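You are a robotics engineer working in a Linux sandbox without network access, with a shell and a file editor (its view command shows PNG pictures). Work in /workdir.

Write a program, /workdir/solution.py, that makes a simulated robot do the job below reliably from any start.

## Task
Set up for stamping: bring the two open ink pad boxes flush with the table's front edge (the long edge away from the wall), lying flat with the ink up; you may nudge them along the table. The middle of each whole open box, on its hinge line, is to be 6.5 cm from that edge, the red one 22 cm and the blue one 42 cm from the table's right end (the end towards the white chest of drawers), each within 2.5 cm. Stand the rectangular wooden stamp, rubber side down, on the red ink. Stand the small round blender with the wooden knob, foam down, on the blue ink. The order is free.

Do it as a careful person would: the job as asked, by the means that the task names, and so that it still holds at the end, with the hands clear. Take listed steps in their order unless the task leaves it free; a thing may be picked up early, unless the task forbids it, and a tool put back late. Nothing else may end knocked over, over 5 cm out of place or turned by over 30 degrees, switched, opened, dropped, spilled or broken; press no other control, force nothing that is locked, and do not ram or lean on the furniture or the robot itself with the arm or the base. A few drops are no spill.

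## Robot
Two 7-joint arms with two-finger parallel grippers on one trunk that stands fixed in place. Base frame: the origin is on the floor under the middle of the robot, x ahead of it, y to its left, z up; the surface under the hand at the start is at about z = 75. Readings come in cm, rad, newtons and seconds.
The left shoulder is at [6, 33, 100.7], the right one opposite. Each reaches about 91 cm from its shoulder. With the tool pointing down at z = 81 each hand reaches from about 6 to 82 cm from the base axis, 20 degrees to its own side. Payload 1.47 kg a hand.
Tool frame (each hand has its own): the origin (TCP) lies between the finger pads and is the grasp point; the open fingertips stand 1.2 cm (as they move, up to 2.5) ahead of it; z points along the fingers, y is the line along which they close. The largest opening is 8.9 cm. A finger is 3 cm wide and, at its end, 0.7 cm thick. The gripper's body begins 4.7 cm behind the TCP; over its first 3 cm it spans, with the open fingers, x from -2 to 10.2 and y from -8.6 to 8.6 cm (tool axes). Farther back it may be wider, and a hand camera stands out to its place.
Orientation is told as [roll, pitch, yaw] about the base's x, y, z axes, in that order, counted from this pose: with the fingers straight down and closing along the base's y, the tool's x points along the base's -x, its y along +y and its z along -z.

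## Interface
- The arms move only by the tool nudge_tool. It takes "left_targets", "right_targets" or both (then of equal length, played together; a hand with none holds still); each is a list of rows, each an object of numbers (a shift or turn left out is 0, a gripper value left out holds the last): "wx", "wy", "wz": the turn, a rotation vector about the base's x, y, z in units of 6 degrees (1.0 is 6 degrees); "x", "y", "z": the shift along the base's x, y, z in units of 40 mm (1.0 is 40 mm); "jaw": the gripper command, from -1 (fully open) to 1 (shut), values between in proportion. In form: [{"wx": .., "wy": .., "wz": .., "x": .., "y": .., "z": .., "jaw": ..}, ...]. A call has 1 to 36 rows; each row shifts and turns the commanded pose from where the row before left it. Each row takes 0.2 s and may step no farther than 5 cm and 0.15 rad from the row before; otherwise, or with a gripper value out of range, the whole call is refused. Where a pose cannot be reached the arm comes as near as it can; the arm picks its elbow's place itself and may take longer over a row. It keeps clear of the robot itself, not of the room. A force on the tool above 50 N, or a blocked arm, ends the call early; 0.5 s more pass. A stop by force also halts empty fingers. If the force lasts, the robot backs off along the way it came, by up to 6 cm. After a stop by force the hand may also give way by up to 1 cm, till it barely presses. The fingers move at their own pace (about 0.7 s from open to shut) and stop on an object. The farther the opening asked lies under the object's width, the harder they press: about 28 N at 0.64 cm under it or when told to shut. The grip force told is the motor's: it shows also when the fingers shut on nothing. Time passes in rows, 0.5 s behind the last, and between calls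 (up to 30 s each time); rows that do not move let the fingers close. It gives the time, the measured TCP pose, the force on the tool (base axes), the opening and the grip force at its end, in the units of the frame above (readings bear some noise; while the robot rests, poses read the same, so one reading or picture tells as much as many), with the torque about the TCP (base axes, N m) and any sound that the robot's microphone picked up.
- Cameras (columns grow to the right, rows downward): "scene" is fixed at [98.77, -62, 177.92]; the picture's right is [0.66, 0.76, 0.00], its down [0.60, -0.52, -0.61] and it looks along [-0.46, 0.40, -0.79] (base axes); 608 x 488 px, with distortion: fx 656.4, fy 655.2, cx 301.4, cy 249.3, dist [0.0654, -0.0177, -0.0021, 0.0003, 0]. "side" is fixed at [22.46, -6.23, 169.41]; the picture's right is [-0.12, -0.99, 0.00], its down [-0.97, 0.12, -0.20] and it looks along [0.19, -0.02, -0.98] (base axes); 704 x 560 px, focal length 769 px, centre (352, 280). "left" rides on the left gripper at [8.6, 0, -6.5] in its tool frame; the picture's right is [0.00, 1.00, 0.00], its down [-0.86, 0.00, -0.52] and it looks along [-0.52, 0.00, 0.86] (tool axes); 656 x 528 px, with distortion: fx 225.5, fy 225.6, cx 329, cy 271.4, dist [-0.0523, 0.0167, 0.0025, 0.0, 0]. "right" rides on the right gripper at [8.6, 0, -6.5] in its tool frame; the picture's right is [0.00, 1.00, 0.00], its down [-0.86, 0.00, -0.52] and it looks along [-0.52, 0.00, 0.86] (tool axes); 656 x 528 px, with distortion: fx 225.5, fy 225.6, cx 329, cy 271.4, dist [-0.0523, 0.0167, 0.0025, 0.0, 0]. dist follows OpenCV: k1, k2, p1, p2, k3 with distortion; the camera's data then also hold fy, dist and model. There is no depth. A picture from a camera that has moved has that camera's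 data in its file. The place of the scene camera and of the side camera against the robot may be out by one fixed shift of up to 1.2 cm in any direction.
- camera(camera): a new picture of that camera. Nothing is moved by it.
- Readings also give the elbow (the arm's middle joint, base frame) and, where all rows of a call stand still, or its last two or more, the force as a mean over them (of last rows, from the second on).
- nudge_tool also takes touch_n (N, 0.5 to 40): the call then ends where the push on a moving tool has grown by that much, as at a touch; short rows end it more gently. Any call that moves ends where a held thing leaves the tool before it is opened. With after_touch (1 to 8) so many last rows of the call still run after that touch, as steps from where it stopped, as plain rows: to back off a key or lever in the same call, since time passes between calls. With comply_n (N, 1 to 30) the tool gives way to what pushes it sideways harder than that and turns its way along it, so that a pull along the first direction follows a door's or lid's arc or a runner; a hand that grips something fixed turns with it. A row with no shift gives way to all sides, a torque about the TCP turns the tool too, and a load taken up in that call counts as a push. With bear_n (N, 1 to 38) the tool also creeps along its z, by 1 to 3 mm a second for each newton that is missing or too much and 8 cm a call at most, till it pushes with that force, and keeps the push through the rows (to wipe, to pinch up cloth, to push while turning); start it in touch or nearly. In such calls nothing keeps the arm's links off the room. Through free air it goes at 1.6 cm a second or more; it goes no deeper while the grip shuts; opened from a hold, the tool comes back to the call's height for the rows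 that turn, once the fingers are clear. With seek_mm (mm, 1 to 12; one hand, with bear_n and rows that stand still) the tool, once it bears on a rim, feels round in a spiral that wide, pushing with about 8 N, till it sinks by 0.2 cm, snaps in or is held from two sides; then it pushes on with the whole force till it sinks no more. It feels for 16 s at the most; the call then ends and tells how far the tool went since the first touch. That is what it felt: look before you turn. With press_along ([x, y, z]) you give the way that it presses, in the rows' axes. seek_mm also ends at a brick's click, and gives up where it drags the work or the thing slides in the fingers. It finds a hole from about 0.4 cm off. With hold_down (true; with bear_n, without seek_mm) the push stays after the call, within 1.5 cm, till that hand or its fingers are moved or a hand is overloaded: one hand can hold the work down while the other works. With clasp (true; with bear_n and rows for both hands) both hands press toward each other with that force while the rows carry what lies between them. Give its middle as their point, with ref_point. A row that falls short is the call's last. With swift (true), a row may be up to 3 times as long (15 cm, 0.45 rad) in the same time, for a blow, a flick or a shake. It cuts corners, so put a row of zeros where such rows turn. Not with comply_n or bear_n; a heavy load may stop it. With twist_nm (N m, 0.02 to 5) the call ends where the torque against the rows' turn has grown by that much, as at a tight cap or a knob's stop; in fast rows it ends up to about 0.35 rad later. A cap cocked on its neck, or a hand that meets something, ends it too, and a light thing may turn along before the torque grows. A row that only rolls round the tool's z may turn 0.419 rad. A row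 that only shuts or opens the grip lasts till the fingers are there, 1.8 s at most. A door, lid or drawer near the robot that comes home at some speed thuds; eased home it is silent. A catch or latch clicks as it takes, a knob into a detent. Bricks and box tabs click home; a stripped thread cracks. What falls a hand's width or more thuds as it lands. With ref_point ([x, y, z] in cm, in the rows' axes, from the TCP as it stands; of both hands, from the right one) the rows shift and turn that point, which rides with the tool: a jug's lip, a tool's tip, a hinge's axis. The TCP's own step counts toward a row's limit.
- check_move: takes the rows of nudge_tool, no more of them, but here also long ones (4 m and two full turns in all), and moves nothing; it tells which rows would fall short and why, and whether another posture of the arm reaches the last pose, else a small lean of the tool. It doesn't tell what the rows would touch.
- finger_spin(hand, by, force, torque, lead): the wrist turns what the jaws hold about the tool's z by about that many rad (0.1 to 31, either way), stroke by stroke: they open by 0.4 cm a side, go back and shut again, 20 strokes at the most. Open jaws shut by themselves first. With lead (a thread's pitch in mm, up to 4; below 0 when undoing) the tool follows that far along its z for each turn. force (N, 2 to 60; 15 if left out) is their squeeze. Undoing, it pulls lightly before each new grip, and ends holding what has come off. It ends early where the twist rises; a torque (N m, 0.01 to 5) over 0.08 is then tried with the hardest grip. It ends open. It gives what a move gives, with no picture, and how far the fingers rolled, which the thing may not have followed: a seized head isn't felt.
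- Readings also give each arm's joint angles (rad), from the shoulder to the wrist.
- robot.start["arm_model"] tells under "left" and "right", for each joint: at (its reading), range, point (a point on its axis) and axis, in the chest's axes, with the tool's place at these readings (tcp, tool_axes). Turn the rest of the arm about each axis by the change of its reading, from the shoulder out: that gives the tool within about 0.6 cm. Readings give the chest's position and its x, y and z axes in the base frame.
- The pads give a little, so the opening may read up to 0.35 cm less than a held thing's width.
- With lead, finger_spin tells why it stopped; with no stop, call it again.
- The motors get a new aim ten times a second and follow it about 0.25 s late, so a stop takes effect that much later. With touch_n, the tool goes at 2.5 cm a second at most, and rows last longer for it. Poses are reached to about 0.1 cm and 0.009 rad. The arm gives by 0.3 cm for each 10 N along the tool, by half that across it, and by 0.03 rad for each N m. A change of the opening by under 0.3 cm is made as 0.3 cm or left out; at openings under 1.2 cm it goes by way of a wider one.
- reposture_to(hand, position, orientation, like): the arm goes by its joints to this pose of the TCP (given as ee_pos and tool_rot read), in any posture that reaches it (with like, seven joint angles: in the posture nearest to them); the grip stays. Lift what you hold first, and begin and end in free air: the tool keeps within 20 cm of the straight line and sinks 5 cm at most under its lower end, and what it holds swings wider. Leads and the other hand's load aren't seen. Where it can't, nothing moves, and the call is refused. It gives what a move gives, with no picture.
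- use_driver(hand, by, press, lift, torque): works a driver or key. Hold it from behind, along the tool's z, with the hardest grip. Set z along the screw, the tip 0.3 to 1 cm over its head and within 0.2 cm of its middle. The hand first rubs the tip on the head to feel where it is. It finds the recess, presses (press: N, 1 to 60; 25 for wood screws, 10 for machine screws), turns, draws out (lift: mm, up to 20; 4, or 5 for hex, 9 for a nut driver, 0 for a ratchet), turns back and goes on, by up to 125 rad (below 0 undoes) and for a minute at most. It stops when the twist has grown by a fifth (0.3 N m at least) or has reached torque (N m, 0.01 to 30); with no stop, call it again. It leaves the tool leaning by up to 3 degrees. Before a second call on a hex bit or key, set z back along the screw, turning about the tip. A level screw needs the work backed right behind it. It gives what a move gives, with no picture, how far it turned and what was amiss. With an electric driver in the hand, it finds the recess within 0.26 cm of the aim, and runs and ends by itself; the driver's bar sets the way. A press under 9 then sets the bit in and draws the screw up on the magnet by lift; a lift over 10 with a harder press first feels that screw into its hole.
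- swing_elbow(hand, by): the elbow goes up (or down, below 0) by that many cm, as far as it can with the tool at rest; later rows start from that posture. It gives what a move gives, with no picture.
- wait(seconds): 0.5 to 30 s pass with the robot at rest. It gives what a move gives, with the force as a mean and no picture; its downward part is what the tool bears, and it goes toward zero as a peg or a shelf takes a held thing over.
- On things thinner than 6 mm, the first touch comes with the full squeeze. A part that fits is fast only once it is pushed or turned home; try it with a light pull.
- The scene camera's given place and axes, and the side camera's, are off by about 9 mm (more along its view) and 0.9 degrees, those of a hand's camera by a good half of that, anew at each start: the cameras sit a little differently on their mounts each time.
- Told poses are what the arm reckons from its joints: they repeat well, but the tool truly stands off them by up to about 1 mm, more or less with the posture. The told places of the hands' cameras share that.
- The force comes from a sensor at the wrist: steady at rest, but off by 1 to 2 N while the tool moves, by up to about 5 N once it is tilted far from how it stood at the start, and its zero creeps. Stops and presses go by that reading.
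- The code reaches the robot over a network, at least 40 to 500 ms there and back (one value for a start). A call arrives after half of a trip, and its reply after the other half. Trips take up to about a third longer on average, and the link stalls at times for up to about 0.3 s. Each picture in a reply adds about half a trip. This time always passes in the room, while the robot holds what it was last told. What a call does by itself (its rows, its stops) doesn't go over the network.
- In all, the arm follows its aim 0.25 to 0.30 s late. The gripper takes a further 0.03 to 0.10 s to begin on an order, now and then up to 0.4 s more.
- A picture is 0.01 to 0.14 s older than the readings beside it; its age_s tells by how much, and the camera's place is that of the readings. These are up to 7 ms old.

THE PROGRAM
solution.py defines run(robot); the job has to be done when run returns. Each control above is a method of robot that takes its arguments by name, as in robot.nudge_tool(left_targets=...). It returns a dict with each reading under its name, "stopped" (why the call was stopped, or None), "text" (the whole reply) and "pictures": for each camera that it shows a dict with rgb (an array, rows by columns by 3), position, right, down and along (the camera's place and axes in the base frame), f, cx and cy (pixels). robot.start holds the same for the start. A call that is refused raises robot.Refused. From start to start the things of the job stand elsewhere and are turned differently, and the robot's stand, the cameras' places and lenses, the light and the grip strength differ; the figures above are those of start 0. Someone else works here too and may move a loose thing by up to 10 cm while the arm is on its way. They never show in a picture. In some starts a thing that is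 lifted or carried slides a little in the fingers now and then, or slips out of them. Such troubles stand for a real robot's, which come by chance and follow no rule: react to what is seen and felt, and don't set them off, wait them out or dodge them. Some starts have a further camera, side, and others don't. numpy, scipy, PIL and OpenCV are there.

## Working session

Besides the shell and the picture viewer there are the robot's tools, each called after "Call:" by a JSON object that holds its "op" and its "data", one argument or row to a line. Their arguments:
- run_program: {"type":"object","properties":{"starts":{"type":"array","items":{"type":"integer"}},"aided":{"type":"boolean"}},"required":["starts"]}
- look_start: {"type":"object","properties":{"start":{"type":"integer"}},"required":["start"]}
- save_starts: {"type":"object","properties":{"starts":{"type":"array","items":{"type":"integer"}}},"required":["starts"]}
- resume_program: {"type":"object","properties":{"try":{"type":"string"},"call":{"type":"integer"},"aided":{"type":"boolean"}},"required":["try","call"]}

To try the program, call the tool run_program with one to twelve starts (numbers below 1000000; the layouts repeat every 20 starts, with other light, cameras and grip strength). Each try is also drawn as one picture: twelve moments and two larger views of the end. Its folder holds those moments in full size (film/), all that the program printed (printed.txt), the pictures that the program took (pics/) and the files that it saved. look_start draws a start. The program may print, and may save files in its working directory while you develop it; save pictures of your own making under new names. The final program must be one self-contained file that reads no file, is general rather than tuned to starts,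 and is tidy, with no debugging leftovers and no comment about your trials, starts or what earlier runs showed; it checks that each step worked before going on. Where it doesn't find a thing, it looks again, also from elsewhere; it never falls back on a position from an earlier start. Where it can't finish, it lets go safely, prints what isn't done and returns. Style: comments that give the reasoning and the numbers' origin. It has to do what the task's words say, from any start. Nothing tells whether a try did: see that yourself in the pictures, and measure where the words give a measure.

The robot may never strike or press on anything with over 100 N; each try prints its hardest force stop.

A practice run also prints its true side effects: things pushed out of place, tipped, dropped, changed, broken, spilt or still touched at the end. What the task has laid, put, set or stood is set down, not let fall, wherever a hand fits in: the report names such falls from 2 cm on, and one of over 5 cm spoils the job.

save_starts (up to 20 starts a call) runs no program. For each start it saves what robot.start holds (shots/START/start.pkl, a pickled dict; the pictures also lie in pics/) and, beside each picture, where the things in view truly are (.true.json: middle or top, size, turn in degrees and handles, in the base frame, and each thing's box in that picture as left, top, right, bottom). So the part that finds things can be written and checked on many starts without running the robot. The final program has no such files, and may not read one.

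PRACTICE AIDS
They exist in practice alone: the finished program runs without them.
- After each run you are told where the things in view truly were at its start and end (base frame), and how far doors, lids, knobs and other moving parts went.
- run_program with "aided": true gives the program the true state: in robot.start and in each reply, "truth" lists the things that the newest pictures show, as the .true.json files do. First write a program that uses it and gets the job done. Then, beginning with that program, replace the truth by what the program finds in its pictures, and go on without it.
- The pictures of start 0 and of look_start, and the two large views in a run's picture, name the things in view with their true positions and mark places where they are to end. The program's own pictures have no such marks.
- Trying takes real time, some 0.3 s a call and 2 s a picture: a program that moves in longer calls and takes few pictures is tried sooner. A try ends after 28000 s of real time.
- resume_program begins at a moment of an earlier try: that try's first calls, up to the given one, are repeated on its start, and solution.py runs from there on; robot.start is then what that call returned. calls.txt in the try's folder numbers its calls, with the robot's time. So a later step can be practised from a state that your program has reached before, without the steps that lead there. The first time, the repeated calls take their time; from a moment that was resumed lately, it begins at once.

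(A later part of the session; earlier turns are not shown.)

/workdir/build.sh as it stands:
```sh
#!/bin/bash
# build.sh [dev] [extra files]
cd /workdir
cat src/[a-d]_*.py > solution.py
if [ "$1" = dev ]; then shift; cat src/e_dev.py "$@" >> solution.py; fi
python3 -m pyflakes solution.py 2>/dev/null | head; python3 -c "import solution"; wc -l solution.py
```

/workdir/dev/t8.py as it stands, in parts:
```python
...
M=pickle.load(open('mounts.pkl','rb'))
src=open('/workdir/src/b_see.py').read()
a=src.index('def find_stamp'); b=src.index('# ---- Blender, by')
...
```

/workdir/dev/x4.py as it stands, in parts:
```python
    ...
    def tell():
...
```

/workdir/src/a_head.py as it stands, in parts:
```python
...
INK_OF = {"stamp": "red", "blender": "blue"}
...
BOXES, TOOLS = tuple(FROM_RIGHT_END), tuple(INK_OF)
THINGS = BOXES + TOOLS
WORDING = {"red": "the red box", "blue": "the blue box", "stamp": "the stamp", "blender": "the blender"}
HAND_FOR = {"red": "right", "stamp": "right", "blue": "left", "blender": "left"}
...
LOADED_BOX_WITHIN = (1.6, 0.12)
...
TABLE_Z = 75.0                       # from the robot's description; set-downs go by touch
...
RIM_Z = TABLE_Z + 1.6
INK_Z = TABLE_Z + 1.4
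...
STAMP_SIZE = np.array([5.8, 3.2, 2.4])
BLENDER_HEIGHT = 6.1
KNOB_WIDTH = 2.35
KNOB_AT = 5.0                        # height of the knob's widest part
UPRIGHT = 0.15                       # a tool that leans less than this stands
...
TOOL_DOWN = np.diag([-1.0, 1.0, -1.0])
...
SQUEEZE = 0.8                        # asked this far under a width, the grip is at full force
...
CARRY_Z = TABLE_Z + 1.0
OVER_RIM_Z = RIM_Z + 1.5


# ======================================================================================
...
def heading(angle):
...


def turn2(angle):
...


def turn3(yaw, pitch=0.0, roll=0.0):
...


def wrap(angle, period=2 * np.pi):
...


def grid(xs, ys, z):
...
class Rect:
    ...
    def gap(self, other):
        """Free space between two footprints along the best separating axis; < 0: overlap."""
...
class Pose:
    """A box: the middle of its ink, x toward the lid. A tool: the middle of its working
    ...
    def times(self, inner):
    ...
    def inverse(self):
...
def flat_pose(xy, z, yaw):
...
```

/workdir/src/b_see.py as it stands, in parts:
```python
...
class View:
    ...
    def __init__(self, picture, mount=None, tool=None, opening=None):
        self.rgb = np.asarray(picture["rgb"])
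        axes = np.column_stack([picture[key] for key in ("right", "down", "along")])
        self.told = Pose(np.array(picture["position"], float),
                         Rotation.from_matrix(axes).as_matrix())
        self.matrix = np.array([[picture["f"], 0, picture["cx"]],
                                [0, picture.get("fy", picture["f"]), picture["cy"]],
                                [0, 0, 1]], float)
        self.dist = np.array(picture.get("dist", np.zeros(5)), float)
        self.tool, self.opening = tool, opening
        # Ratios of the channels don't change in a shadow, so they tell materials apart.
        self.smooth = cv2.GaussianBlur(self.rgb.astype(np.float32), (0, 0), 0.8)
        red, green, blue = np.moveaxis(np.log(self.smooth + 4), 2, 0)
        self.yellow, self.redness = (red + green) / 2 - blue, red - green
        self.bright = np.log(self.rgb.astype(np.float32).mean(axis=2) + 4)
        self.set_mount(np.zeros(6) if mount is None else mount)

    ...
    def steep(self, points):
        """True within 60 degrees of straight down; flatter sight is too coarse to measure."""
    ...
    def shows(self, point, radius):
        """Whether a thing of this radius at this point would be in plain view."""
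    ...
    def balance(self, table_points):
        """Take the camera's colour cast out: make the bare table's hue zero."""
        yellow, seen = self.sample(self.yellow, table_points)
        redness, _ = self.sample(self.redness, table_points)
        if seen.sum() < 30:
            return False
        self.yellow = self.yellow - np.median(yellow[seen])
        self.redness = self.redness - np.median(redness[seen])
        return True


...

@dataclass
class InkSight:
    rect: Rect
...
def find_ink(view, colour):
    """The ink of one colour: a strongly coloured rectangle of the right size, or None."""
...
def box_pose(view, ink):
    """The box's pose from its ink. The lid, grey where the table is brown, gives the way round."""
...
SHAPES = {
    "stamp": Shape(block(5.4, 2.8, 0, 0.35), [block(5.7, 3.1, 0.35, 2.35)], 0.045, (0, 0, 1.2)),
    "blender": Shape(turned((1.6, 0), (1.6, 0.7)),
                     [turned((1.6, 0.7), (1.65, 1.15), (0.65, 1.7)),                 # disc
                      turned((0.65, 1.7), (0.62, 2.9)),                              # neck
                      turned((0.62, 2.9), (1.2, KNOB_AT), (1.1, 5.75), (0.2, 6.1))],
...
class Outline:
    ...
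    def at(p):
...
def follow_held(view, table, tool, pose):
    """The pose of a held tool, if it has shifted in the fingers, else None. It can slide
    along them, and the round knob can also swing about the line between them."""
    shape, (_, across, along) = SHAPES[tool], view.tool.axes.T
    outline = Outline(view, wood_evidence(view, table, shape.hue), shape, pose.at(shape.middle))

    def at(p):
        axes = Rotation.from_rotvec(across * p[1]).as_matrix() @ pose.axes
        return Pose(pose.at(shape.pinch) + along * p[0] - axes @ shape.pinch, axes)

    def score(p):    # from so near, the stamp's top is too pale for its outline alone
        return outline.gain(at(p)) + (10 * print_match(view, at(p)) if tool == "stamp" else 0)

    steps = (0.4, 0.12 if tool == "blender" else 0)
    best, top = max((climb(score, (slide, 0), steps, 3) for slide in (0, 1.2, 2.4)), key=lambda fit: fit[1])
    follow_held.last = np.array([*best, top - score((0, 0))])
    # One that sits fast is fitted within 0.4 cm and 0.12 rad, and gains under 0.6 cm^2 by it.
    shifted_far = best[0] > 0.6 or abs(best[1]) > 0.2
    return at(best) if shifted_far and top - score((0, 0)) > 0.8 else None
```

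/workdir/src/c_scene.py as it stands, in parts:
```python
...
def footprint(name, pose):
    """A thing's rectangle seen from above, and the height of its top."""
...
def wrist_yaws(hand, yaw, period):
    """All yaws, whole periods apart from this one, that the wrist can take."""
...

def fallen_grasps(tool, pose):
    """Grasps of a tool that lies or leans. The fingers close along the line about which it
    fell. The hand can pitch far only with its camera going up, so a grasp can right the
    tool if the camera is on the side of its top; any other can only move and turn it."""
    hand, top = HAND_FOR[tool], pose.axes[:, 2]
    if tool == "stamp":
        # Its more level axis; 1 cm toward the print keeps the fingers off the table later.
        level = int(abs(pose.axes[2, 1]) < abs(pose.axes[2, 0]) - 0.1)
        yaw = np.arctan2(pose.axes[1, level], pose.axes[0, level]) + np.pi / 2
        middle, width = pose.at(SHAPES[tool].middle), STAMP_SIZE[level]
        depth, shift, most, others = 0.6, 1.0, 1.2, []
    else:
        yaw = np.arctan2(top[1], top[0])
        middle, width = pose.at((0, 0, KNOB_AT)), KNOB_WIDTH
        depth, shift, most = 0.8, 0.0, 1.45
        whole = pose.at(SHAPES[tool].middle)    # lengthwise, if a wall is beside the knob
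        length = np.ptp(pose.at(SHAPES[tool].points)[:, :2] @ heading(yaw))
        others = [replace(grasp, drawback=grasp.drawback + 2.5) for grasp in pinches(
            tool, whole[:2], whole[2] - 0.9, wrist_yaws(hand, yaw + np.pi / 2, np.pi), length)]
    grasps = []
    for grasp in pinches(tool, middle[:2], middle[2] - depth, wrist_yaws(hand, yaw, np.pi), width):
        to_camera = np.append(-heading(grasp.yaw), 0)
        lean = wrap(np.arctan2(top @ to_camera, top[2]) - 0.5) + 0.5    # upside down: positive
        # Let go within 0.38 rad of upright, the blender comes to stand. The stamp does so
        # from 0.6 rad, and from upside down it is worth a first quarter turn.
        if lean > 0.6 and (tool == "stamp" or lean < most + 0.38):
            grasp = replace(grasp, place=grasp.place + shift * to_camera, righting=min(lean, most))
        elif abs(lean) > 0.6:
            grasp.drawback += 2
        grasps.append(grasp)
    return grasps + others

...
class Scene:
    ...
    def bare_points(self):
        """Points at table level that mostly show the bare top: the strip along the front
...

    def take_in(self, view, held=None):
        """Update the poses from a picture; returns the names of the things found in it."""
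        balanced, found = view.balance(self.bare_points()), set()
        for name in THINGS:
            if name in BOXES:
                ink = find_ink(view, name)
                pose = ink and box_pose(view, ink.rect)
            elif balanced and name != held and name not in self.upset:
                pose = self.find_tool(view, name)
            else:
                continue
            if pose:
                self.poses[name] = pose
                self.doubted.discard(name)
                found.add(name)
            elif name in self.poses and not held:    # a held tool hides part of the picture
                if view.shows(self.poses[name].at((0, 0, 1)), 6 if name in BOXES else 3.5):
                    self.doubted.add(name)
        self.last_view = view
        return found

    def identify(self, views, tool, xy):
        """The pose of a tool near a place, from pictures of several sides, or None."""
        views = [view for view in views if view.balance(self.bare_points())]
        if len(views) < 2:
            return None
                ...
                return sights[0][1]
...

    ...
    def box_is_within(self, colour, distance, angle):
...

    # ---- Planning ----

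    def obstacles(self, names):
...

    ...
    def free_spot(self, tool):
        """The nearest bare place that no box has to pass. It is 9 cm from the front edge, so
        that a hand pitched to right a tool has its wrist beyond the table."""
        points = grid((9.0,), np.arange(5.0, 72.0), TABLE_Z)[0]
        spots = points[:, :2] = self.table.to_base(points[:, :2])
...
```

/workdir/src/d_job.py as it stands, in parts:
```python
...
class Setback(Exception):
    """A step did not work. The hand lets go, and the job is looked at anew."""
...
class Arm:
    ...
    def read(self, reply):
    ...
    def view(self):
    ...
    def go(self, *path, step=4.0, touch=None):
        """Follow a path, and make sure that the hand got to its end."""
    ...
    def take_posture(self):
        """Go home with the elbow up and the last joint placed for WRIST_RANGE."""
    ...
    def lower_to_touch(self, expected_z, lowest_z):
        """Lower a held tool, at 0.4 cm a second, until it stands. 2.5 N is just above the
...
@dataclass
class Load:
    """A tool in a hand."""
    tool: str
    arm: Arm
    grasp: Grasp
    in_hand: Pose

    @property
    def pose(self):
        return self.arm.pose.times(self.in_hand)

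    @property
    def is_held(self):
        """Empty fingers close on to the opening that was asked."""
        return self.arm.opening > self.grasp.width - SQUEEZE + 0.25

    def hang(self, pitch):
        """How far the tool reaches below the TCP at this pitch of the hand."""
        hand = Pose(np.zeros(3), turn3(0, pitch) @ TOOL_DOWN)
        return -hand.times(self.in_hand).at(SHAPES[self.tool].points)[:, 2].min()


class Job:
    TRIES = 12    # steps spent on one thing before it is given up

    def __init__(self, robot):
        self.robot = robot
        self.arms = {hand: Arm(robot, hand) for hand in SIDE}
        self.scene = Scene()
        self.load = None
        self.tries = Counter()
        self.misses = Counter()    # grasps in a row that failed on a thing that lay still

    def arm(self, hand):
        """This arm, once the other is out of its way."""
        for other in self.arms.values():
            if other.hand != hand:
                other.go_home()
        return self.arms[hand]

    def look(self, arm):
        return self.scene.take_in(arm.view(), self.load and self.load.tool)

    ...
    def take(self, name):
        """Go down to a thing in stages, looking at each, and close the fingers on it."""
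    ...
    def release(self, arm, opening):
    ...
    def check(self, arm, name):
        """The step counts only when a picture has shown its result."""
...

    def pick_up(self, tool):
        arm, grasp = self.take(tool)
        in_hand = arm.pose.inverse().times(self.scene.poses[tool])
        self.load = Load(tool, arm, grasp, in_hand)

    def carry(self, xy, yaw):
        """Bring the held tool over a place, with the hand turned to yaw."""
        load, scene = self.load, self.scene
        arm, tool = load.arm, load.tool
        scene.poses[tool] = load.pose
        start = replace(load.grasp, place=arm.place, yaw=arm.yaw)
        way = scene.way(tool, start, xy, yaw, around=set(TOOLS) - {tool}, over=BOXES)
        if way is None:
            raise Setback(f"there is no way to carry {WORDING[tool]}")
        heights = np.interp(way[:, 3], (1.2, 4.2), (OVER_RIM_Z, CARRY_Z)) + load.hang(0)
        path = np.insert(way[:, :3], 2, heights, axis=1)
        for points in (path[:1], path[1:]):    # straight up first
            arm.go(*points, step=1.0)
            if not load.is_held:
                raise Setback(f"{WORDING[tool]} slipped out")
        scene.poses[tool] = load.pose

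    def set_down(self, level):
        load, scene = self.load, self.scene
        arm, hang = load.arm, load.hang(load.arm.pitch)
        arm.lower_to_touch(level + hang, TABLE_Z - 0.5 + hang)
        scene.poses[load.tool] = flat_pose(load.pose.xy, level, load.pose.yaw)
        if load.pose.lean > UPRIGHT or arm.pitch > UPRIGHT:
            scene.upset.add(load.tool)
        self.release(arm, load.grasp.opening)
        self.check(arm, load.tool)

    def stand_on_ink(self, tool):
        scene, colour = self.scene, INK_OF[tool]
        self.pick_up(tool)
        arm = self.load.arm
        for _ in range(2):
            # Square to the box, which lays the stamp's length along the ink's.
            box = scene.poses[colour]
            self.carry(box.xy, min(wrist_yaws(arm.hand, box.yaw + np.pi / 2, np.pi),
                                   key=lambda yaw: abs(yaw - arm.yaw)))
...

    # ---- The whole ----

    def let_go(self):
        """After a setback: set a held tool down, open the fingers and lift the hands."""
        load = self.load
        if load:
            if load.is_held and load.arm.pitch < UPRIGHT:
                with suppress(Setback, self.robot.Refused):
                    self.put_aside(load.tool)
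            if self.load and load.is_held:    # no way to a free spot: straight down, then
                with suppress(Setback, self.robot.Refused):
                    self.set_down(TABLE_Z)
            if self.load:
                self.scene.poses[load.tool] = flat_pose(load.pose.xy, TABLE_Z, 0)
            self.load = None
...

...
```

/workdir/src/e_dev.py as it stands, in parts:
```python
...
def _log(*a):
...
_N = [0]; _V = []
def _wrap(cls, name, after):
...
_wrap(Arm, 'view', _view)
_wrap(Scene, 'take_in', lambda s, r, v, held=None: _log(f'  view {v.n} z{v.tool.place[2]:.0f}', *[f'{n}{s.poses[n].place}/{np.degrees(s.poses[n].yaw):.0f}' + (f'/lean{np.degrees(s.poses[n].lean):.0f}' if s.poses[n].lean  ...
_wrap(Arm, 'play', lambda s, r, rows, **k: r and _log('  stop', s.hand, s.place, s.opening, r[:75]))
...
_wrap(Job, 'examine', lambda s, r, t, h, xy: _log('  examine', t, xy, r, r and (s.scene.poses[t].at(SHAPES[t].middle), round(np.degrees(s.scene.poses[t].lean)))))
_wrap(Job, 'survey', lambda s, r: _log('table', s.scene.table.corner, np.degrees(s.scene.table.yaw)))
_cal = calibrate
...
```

```bash
cd /workdir && python3 - <<'E'
def sub(f,a,b,n=1):
    s=open(f).read(); assert s.count(a)>=1,(f,a); assert n is None or s.count(a)==n,(f,a,s.count(a)); open(f,'w').write(s.replace(a,b))
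def between(f,a,b,new):
    s=open(f).read(); i=s.index(a); j=s.index(b,i); open(f,'w').write(s[:i]+new+s[j:])
d='src/d_job.py'; c='src/c_scene.py'; b='src/b_see.py'; a='src/a_head.py'
sub(b,"    follow_held.last = np.array([*best, top - score((0, 0))])\n","")
sub(a,"BLENDER_HEIGHT = 6.1\n","")
sub(a,"OVER_RIM_Z = RIM_Z + 1.5\n","OVER_RIM_Z = RIM_Z + 1.5\nSTAGE = 1.5                          # between looks; dragged so far, the blender tilts by 0.3 rad\n")
# scene
sub(c,'''def fallen_grasps(tool, pose):''','''def lean_to_camera(pose, yaw):
    """The pitch by which a hand at this yaw would stand a tool up; upside down, it is > 0."""
    top = pose.axes[:, 2]
    return wrap(np.arctan2(-top[:2] @ heading(yaw), top[2]) - 0.5) + 0.5


def fallen_grasps(tool, pose):''')
sub(c,'''    hand, top = HAND_FOR[tool], pose.axes[:, 2]
''','''    hand, middle = HAND_FOR[tool], pose.at(SHAPES[tool].pinch)
''')
sub(c,'''        middle, width = pose.at(SHAPES[tool].middle), STAMP_SIZE[level]
        depth, shift, most, others = 0.6, 1.0, 1.2, []
    else:
        yaw = np.arctan2(top[1], top[0])
        middle, width = pose.at((0, 0, KNOB_AT)), KNOB_WIDTH
        depth, shift, most = 0.8, 0.0, 1.45
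''','''        width, depth, shift, most, others = STAMP_SIZE[level], 0.6, 1.0, 1.2, []
    else:
        yaw = np.arctan2(pose.axes[1, 2], pose.axes[0, 2])
        width, depth, shift, most = KNOB_WIDTH, 0.8, 0.0, 1.45
''')
sub(c,'''        to_camera = np.append(-heading(grasp.yaw), 0)
        lean = wrap(np.arctan2(top @ to_camera, top[2]) - 0.5) + 0.5    # upside down: positive
''','''        lean, to_camera = lean_to_camera(pose, grasp.yaw), np.append(-heading(grasp.yaw), 0)
''')
between(c,"    def take_in(self, view, held=None):","    def identify(",'''    def find_box(self, view, colour):
        ink = find_ink(view, colour)
        return box_pose(view, ink.rect) if ink and view.steep(np.append(ink.rect.middle, INK_Z)) else None

    def take_in(self, view, holding=False):
        """Update the poses from a picture; returns the names of the things found in it.
        A held tool hides part of the picture, so then it only serves to follow the boxes."""
        view.balance(self.bare_points())
        found = set()
        for name in BOXES if holding or not view.balanced else THINGS:
            if name in self.upset:
                continue
            pose = (self.find_box if name in BOXES else self.find_tool)(view, name)
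            if pose:
                self.poses[name] = pose
                self.doubted.discard(name)
                found.add(name)
            elif name in self.poses and not holding:
                if view.shows(self.poses[name].at((0, 0, 1)), 6 if name in BOXES else 3.5):
                    self.doubted.add(name)
        self.last_view = view
        return found

''')
sub(b,'''        self.tool, self.opening = tool, opening
''','''        self.tool, self.opening = tool, opening
        self.balanced = False
''')
sub(b,'''        if seen.sum() < 30:
            return False
        self.yellow = self.yellow - np.median(yellow[seen])
        self.redness = self.redness - np.median(redness[seen])
        return True
''','''        if seen.sum() > 30:
            self.yellow = self.yellow - np.median(yellow[seen])
            self.redness = self.redness - np.median(redness[seen])
            self.balanced = True
        return self.balanced
''')
sub(c,'''    # ---- Planning ----
''','''    def is_clear(self, tool):
        """Whether there is only the table under a tool."""
        rect, _ = footprint(tool, self.poses[tool])
        return all(rect.gap(footprint(name, pose)[0]) > 0.3
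                   for name, pose in self.poses.items() if name != tool)

    # ---- Planning ----
''')
sub(c,'''It is 9 cm from the front edge, so
        that a hand pitched to right a tool has its wrist beyond the table."""
        points = grid((9.0,),''','''It is 13 cm from the front edge:
        well short of the paper things, and a hand pitched there has its arm beyond the table."""
        points = grid((13.0,),''')
# job
between(d,"@dataclass\nclass Load:","class Job:",'''class Load:
    """A tool in a hand."""

    def __init__(self, tool, arm, grasp, pose):
        self.tool, self.arm, self.grasp = tool, arm, grasp
        self.in_hand = self.as_taken = arm.pose.inverse().times(pose)
        self.was_upright = pose.lean < UPRIGHT

    @property
    def pose(self):
        return self.arm.pose.times(self.in_hand)

    @property
    def is_held(self):
        """Empty fingers close on to the opening that was asked."""
        return self.arm.opening > self.grasp.width - SQUEEZE + 0.25

    @property
    def is_loose(self):
        """After sliding 1.1 cm, the stamp has under 1 cm left between the pads."""
        return np.linalg.norm(self.in_hand.place - self.as_taken.place) > 1.1

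    @property
    def swing(self):
        """The pitch that takes out a slight lean. At 0.35 rad the gripper's body is still
        above the TCP, whichever way it goes."""
        lean = lean_to_camera(self.pose, self.arm.yaw)
        slight = UPRIGHT < abs(lean) < 0.8 and abs(self.arm.pitch) < UPRIGHT
        return float(np.clip(lean, -0.35, 0.35)) if slight else 0.0

    def held_at(self, pitch):
        """The tool's pose, from the TCP, at this pitch of the hand."""
        return Pose(np.zeros(3), turn3(self.arm.yaw, pitch) @ TOOL_DOWN).times(self.in_hand)

    def hang(self, pitch):
        """How far the tool reaches below the TCP."""
        return -self.held_at(pitch).at(SHAPES[self.tool].points)[:, 2].min()


''')
sub(d,"return self.scene.take_in(arm.view(), self.load and self.load.tool)","return self.scene.take_in(arm.view(), holding=bool(self.load))")
between(d,"    def pick_up(self, tool):","    # ---- The whole ----",'''    def pick_up(self, tool):
        arm, grasp = self.take(tool)
        self.load = Load(tool, arm, grasp, self.scene.poses[tool])

    def watch_load(self):
        """See that the tool still sits in the fingers. Where it has slid down, their opening
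        stays the same, so it takes a picture to tell."""
        load, scene = self.load, self.scene
        if not load.is_held:
            raise Setback(f"{WORDING[load.tool]} slipped out")
        self.look(load.arm)
        if load.was_upright and scene.last_view.balanced:
            pose = follow_held(scene.last_view, scene.table, load.tool, load.pose)
            if pose:
                load.in_hand = load.arm.pose.inverse().times(pose)
        scene.poses[load.tool] = load.pose
        if load.is_loose and scene.is_clear(load.tool):    # over a box, it is carried on
            raise Setback(f"{WORDING[load.tool]} has slid in the fingers")

    def carry(self, aim):
        """Bring the held tool over a place; aim() gives that, and the hand's yaw there.
        It goes in short stages, with a look and a new plan after each, since a tool that has
        slid down would drag, or catch at a box."""
        load, scene = self.load, self.scene
        arm, tool = load.arm, load.tool
        for _ in range(80):    # enough for the table's whole working length
            way = scene.way(tool, replace(load.grasp, place=arm.place, yaw=arm.yaw), *aim(),
                            around=set(TOOLS) - {tool}, over=BOXES)
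            if way is None:
                break
            # At full height more than a stage before a box's wall.
            heights = np.interp(way[:, 3], (STAGE + 0.3, STAGE + 3), (OVER_RIM_Z, CARRY_Z))
            path = np.vstack([(*arm.place, arm.yaw),
                              np.insert(way[:, :3], 2, heights + load.hang(0), axis=1)])
            gone = np.cumsum([0, *np.linalg.norm(np.diff(path[:, :3], axis=0), axis=1)])
            if gone[-1] < 0.4 and abs(path[-1, 3] - arm.yaw) < 0.04:
                return
            arm.go(*path[gone < STAGE], [np.interp(STAGE, gone, column) for column in path.T], step=0.6)
            self.watch_load()
        raise Setback(f"there is no way to carry {WORDING[tool]}")

    def set_down(self, level, pitch=0.0):
        """Pitch the hand about the tool's foot to stand it up, lower it, and let go."""
        load, scene = self.load, self.scene
        arm, pitch, foot = load.arm, pitch or load.swing, load.pose.xy
        if pitch:
            arm.go(*[(*(foot - load.held_at(angle).xy), level + 1 + load.hang(angle), arm.yaw, angle)
                     for angle in np.linspace(0, pitch, 12)], step=0.6)
        hang = load.hang(arm.pitch)
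        arm.lower_to_touch(level + hang, TABLE_Z - 0.5 + hang)
        scene.poses[load.tool] = flat_pose(load.pose.xy, level, load.pose.yaw)
        if not load.was_upright or load.is_loose:
            scene.upset.add(load.tool)
        self.release(arm, load.grasp.opening)
        if abs(arm.pitch) > UPRIGHT:    # which has swung the elbow out of its usual place
            arm.take_posture()
        self.check(arm, load.tool)

    def stand_on_ink(self, tool):
        scene, colour = self.scene, INK_OF[tool]
        self.pick_up(tool)
        arm = self.load.arm

        def aim():    # square to the box, which lays the stamp's length along the ink's
            if not scene.box_is_within(colour, *LOADED_BOX_WITHIN):
                raise Setback(f"{WORDING[colour]} has left its place")
            box = scene.poses[colour]
            return box.xy, min(wrist_yaws(arm.hand, box.yaw + np.pi / 2, np.pi),
                               key=lambda yaw: abs(yaw - arm.yaw))

        self.carry(aim)
        self.set_down(INK_Z)

    def put_aside(self, tool):
        """Put a tool on a free spot; one that has fallen is righted there, if the grasp allows."""
        if not self.load:
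            self.pick_up(tool)
        load, table = self.load, self.scene.table
        arm, spot, yaw = load.arm, self.scene.free_spot(tool), load.arm.yaw
        if load.grasp.righting:    # the fingers are to point away from the robot
            yaw = table.yaw + arm.side * np.pi
        elif load.pose.lean > 0.8:    # its top away from the robot suits the next grasp
            yaw = max(wrist_yaws(arm.hand, 0, np.pi / 8), key=lambda option: heading(table.yaw)
                      @ turn2(option - arm.yaw) @ load.pose.axes[:2, 2])
        self.carry(lambda: (spot, yaw))
        self.set_down(TABLE_Z, load.grasp.righting)

''')
between(d,"        load = self.load\n        if load:\n            if load.is_held and load.arm.pitch","            if self.load:\n",'''        load = self.load
        if load:
            self.scene.poses[load.tool] = load.pose
            if load.is_held and not self.scene.is_clear(load.tool) and abs(load.arm.pitch) < UPRIGHT:
                with suppress(Setback, self.robot.Refused):
                    self.put_aside(load.tool)
            if self.load and load.is_held:
                with suppress(Setback, self.robot.Refused):
                    self.set_down(TABLE_Z)
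''')
sub('src/e_dev.py',"lambda s, r, v, held=None: _log(","lambda s, r, v, holding=False: not holding and _log(")
sub('src/e_dev.py',"_wrap(Job, 'survey',","_fh = follow_held\ndef follow_held(v, t, tool, pose):\n    r = _fh(v, t, tool, pose)\n    if r: _log('  SLID', v.n, tool, v.tool.place, r.place - pose.place, round(r.lean, 2))\n    return r\n_wrap(Job, 'carry', lambda s, r, aim: _log('  carried', _N[0], s.load.pose.place, round(s.load.arm.yaw, 2)))\n_wrap(Job, 'survey',")
E
./build.sh dev
```

```text
1654 solution.py
```

Call:
{"op": "run_program", "data": {
  "starts": [117,118,101,34]
}}

```text
start 117: the program ran to its end; ended at 248 s after 163 calls; force stops 0; side effects: none; picture: runs/017_start117/film.png
truly, at the start (base frame, cm): ink pad middle [55.6, 4.6, 75.8], turned -90.0 degrees; right end of the table top [50.0, -5.0, 75.0], turned -90.0 degrees; ink pad middle [52.5, -14.2, 75.8], turned -90.0 degrees; wooden block stamp middle [52.9, -31.3, 76.2], turned 140.0 degrees; ink red top [48.9, -14.2, 76.4], turned -90.0 degrees; foam ink blender middle [61.3, 23.8, 78.0], turned -91.0 degrees; ink blue top [52.0, 4.6, 76.4], turned -90.0 degrees; white gift tag middle [71.0, -18.5, 75.0], turned -90.0 degrees; cream gift tag middle [71.0, -9.5, 75.0], turned -90.0 degrees; kraft gift tag middle [71.0, -0.5, 75.0], turned -90.0 degrees
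truly, at the end (base frame, cm): ink pad middle [44.1, 4.1, 75.8], turned -90.0 degrees; right end of the table top [50.0, -5.0, 75.0], turned -90.0 degrees; ink pad middle [44.0, -16.0, 75.8], turned -90.0 degrees; wooden block stamp middle [40.3, -15.9, 77.6], turned 89.0 degrees; ink red top [40.4, -16.0, 76.4], turned -90.0 degrees; foam ink blender middle [40.4, 4.1, 79.4], turned -91.0 degrees; ink blue top [40.5, 4.1, 76.4], turned -90.0 degrees; tea-stained ribbon middle [64.9, 50.0, 75.1], its own corners [[64.5, 87.4, 75.2], [64.5, 12.8, 75.0], [65.8, 12.8, 75.2], [65.8, 87.3, 75.3]], 100% lying open; punched card dot middle [65.0, -29.0, 75.0], turned 110.0 degrees; punched card dot middle [66.2, -31.2, 75.0], turned -10.0 degrees; punched card dot middle [68.8, -33.4, 75.0], turned 70.0 degrees; punched card dot middle [67.5, -27.5, 75.0], turned -90.0 degrees; punched card dot middle [69.8, -30.0, 75.0], turned -50.0 degrees; punched card dot middle [70.4, -25.8, 75.0], turned 30.0 degrees
Done.

start 118: the program ran to its end; ended at 281 s after 167 calls; force stops 0; side effects: none; picture: runs/017_start118/film.png
truly, at the start (base frame, cm): ink pad middle [60.9, 2.6, 75.8], turned -90.0 degrees; right end of the table top [55.0, -5.0, 75.0], turned -90.0 degrees; ink pad middle [59.0, -12.3, 75.8], turned -90.0 degrees; wooden block stamp middle [58.1, -29.9, 76.2], turned -125.0 degrees; ink red top [55.4, -12.3, 76.4], turned -90.0 degrees; foam ink blender middle [64.4, 22.9, 78.0], turned -157.0 degrees; ink blue top [57.3, 2.6, 76.4], turned -90.0 degrees
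truly, at the end (base frame, cm): ink pad middle [49.1, 3.8, 75.8], turned -90.0 degrees; right end of the table top [55.0, -5.0, 75.0], turned -90.0 degrees; ink pad middle [48.9, -16.0, 75.8], turned -90.0 degrees; wooden block stamp middle [45.2, -15.8, 77.6], turned -90.0 degrees; ink red top [45.3, -16.0, 76.4], turned -90.0 degrees; foam ink blender middle [45.6, 4.1, 79.4], turned -157.0 degrees; ink blue top [45.5, 3.8, 76.4], turned -90.0 degrees; tea-stained ribbon middle [69.9, 50.0, 75.1], its own corners [[69.5, 87.4, 75.2], [69.5, 12.8, 75.0], [70.8, 12.8, 75.2], [70.8, 87.3, 75.3]], 100% lying open; punched card dot middle [70.0, -29.0, 75.0], turned 110.0 degrees; punched card dot middle [71.2, -31.2, 75.0], turned -10.0 degrees; punched card dot middle [73.8, -33.4, 75.0], turned 70.0 degrees; punched card dot middle [72.5, -27.5, 75.0], turned -90.0 degrees
Trying again: the blue box has moved.
Done.

start 101: the program ran to its end; ended at 282 s after 147 calls; force stops 0; side effects: none; picture: runs/017_start101/film.png
truly, at the start (base frame, cm): ink pad middle [57.1, -1.2, 75.8], turned -90.0 degrees; right end of the table top [50.0, -10.0, 75.0], turned -90.0 degrees; ink pad middle [55.0, -16.8, 75.8], turned -90.0 degrees; wooden block stamp middle [52.3, -36.5, 76.2], turned 34.0 degrees; ink red top [51.4, -16.8, 76.4], turned -90.0 degrees; foam ink blender middle [45.6, 16.0, 78.0], turned 66.0 degrees; ink blue top [53.5, -1.2, 76.4], turned -90.0 degrees; punched card dot middle [65.0, -34.0, 75.0], turned 110.0 degrees; punched card dot middle [66.2, -36.2, 75.0], turned -10.0 degrees; punched card dot middle [67.5, -32.5, 75.0], turned -90.0 degrees; punched card dot middle [68.8, -38.4, 75.0], turned 70.0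 degrees; punched card dot middle [69.8, -35.0, 75.0], turned -50.0 degrees; punched card dot middle [70.4, -30.8, 75.0], turned 30.0 degrees; white gift tag middle [71.0, -23.5, 75.0], turned -90.0 degrees; bone folder middle [74.0, 2.5, 75.3], turned -6.0 degrees; cream gift tag middle [71.0, -14.5, 75.0], turned -90.0 degrees
truly, at the end (base frame, cm): ink pad middle [44.1, -1.2, 75.8], turned -90.0 degrees; right end of the table top [50.0, -10.0, 75.0], turned -90.0 degrees; ink pad middle [44.0, -20.9, 75.8], turned -90.0 degrees; wooden block stamp middle [40.5, -20.7, 77.6], turned 90.0 degrees; ink red top [40.4, -20.9, 76.4], turned -90.0 degrees; foam ink blender middle [40.5, -1.2, 79.4], turned 66.0 degrees; ink blue top [40.5, -1.2, 76.4], turned -90.0 degrees; tea-stained ribbon middle [64.9, 45.0, 75.1], its own corners [[64.5, 82.4, 75.2], [64.5, 7.8, 75.0], [65.8, 7.8, 75.2], [65.8, 82.3, 75.3]], 100% lying open; punched card dot middle [65.0, -34.0, 75.0], turned 110.0 degrees; punched card dot middle [66.2, -36.2, 75.0], turned -10.0 degrees; punched card dot middle [68.8, -38.4, 75.0], turned 70.0 degrees; punched card dot middle [67.5, -32.5, 75.0], turned -90.0 degrees; punched card dot middle [69.8, -35.0, 75.0], turned -50.0 degrees; punched card dot middle [70.4, -30.8, 75.0], turned 30.0 degrees; white gift tag middle [71.0, -23.5, 75.0], turned -90.0 degrees
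Done.

start 34: the program ran to its end; ended at 239 s after 150 calls; force stops 0; side effects: none; picture: runs/017_start34/film.png
truly, at the start (base frame, cm): ink pad middle [60.7, 2.4, 75.8], turned -90.0 degrees; right end of the table top [55.0, -5.0, 75.0], turned -90.0 degrees; ink pad middle [61.4, -10.6, 75.8], turned -90.0 degrees; wooden block stamp middle [61.0, -20.6, 76.2], turned -24.0 degrees; ink red top [57.8, -10.6, 76.4], turned -90.0 degrees; foam ink blender middle [54.5, 24.3, 78.0], turned -61.0 degrees; ink blue top [57.1, 2.4, 76.4], turned -90.0 degrees
truly, at the end (base frame, cm): ink pad middle [49.0, 4.1, 75.8], turned -91.0 degrees; right end of the table top [55.0, -5.0, 75.0], turned -90.0 degrees; ink pad middle [48.8, -16.1, 75.8], turned -90.0 degrees; wooden block stamp middle [45.1, -16.0, 77.6], turned -91.0 degrees; ink red top [45.2, -16.1, 76.4], turned -90.0 degrees; foam ink blender middle [45.3, 4.1, 79.4], turned -62.0 degrees; ink blue top [45.4, 4.1, 76.4], turned -91.0 degrees; tea-stained ribbon middle [69.9, 50.0, 75.1], its own corners [[69.5, 87.4, 75.2], [69.5, 12.8, 75.0], [70.8, 12.8, 75.2], [70.8, 87.3, 75.3]], 100% lying open; punched card dot middle [70.0, -29.0, 75.0], turned 110.0 degrees; punched card dot middle [71.2, -31.2, 75.0], turned -10.0 degrees; punched card dot middle [72.5, -27.5, 75.0], turned -90.0 degrees
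Done.
```

```bash
cd /workdir && cat > dev/sum.sh <<'E'
#!/bin/bash
# sum.sh run-number
for d in /workdir/runs/$1_*; do echo -n "${d##*start}: "; grep -h 'grip [125]\.\| stop \|SLID\|carried' $d/dbg.txt | sed -E 's/.*grip [0-9.]+ -> ([0-9.]+) \[ *\S+ +\S+ +([0-9.]+) *\].*/g\1@\2/; s/ *stop (l|r)\w+ \[ *\S+ +\S+ +([0-9.]+) *\] (\S+).*/s\3@\2/; s/ *carried ([0-9]+).*/c\1/' | tr '\n' ' ' | tr -s ' '; echo; done
E
chmod +x dev/sum.sh; dev/sum.sh 017; tail -22 runs/017_start117/dbg.txt | cut -c1-150
```

```text
101: g3.19@77.9 c37 s3.19@79.3 g2.33@79.75 c55 s2.33@81.14 
117: g3.19@77.97 c37 s3.19@79.36 g2.36@79.85 c63 s2.36@81.23 
118: g3.2@77.93 c39 s3.2@79.36 g2.31@79.77 c63 s2.31@81.19 
34: g3.19@77.92 c35 s3.19@79.34 g2.32@79.71 c56 s2.32@81.12 
  view 18 z90 blue[40.45  4.12 76.4 ]/-0 
STEP ('stand_on_ink', 'stamp')
  view 19 z91 stamp[ 52.75 -31.2   75.  ]/140 
  view 20 z81 stamp[ 52.94 -31.33  75.  ]/140 
  view 21 z78 stamp[ 52.96 -31.36  75.  ]/140 
  grip 2.40 -> 3.19 [ 52.95 -31.3   77.97] -0.7
  carried 37 [ 40.34 -15.97  78.2 ] -1.59
  stop right [ 40.34 -15.92  79.36] 3.19 stopped in row 25 (right hand): the force on the tool changed by as much as
  view 38 z90 red[ 40.23 -15.92  76.4 ]/-1 stamp[ 40.25 -15.88  76.4 ]/89 
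STEP ('stand_on_ink', 'blender')
  view 39 z91 blender[61.3  23.83 75.  ]/0 
  view 40 z85 blender[61.31 23.84 75.  ]/0 
  view 41 z80 blender[61.28 23.8  75.  ]/0 
  grip 1.55 -> 2.36 [61.31 23.8  79.85] 1.57
  carried 63 [40.43  4.11 78.03] 1.57
  stop left [40.48  4.13 81.23] 2.36 stopped in row 23 (left hand): the force on the tool changed by as much as 
  view 64 z90 blender[40.39  4.2  76.4 ]/0 blue[40.45  4.1  76.4 ]/-0 
STEP None
  view 65 z94 blender[40.41  4.17 76.4 ]/0 blue[40.44  4.14 76.4 ]/-0 red[ 40.23 -15.92  76.4 ]/-1 stamp[ 40.22 -15.91  76.4 ]/89 
  view 66 z94 blender[40.31  4.18 76.4 ]/0 blue[40.4   4.12 76.4 ]/-0 red[ 40.21 -15.95  76.4 ]/-0 stamp[ 40.19 -15.83  76.4 ]/89 
STEP None
>> Done.
```

```bash
cd /workdir; ls; ls src dev; wc -l src/*.py; cat build.sh; ls -d tries/* 2>/dev/null | tail -8
```

```text
aided_v1.py
build.sh
dev
pics
runs
shots
solution.py
src
start0
summ.py
v
dev:
cand.pkl
data.py
mont.py
mounts.pkl
p1.py
p2.py
p3.py
rl.py
sum.sh
t1.py
t10.py
t11.py
t12.py
t13.py
t14.py
t15.py
t2.py
t3.py
t4.py
t5.py
t6.py
t7.py
t8.py
t9.py
tip.py
x1.py
x2.py
x3.py
x4.py

src:
a_head.py
b_see.py
c_scene.py
d_job.py
e_dev.py
  169 src/a_head.py
  560 src/b_see.py
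  329 src/c_scene.py
  553 src/d_job.py
   43 src/e_dev.py
 1654 total
#!/bin/bash
# build.sh [dev] [extra files]
cd /workdir
cat src/[a-d]_*.py > solution.py
if [ "$1" = dev ]; then shift; cat src/e_dev.py "$@" >> solution.py; fi
python3 -m pyflakes solution.py 2>/dev/null | head; python3 -c "import solution"; wc -l solution.py
```

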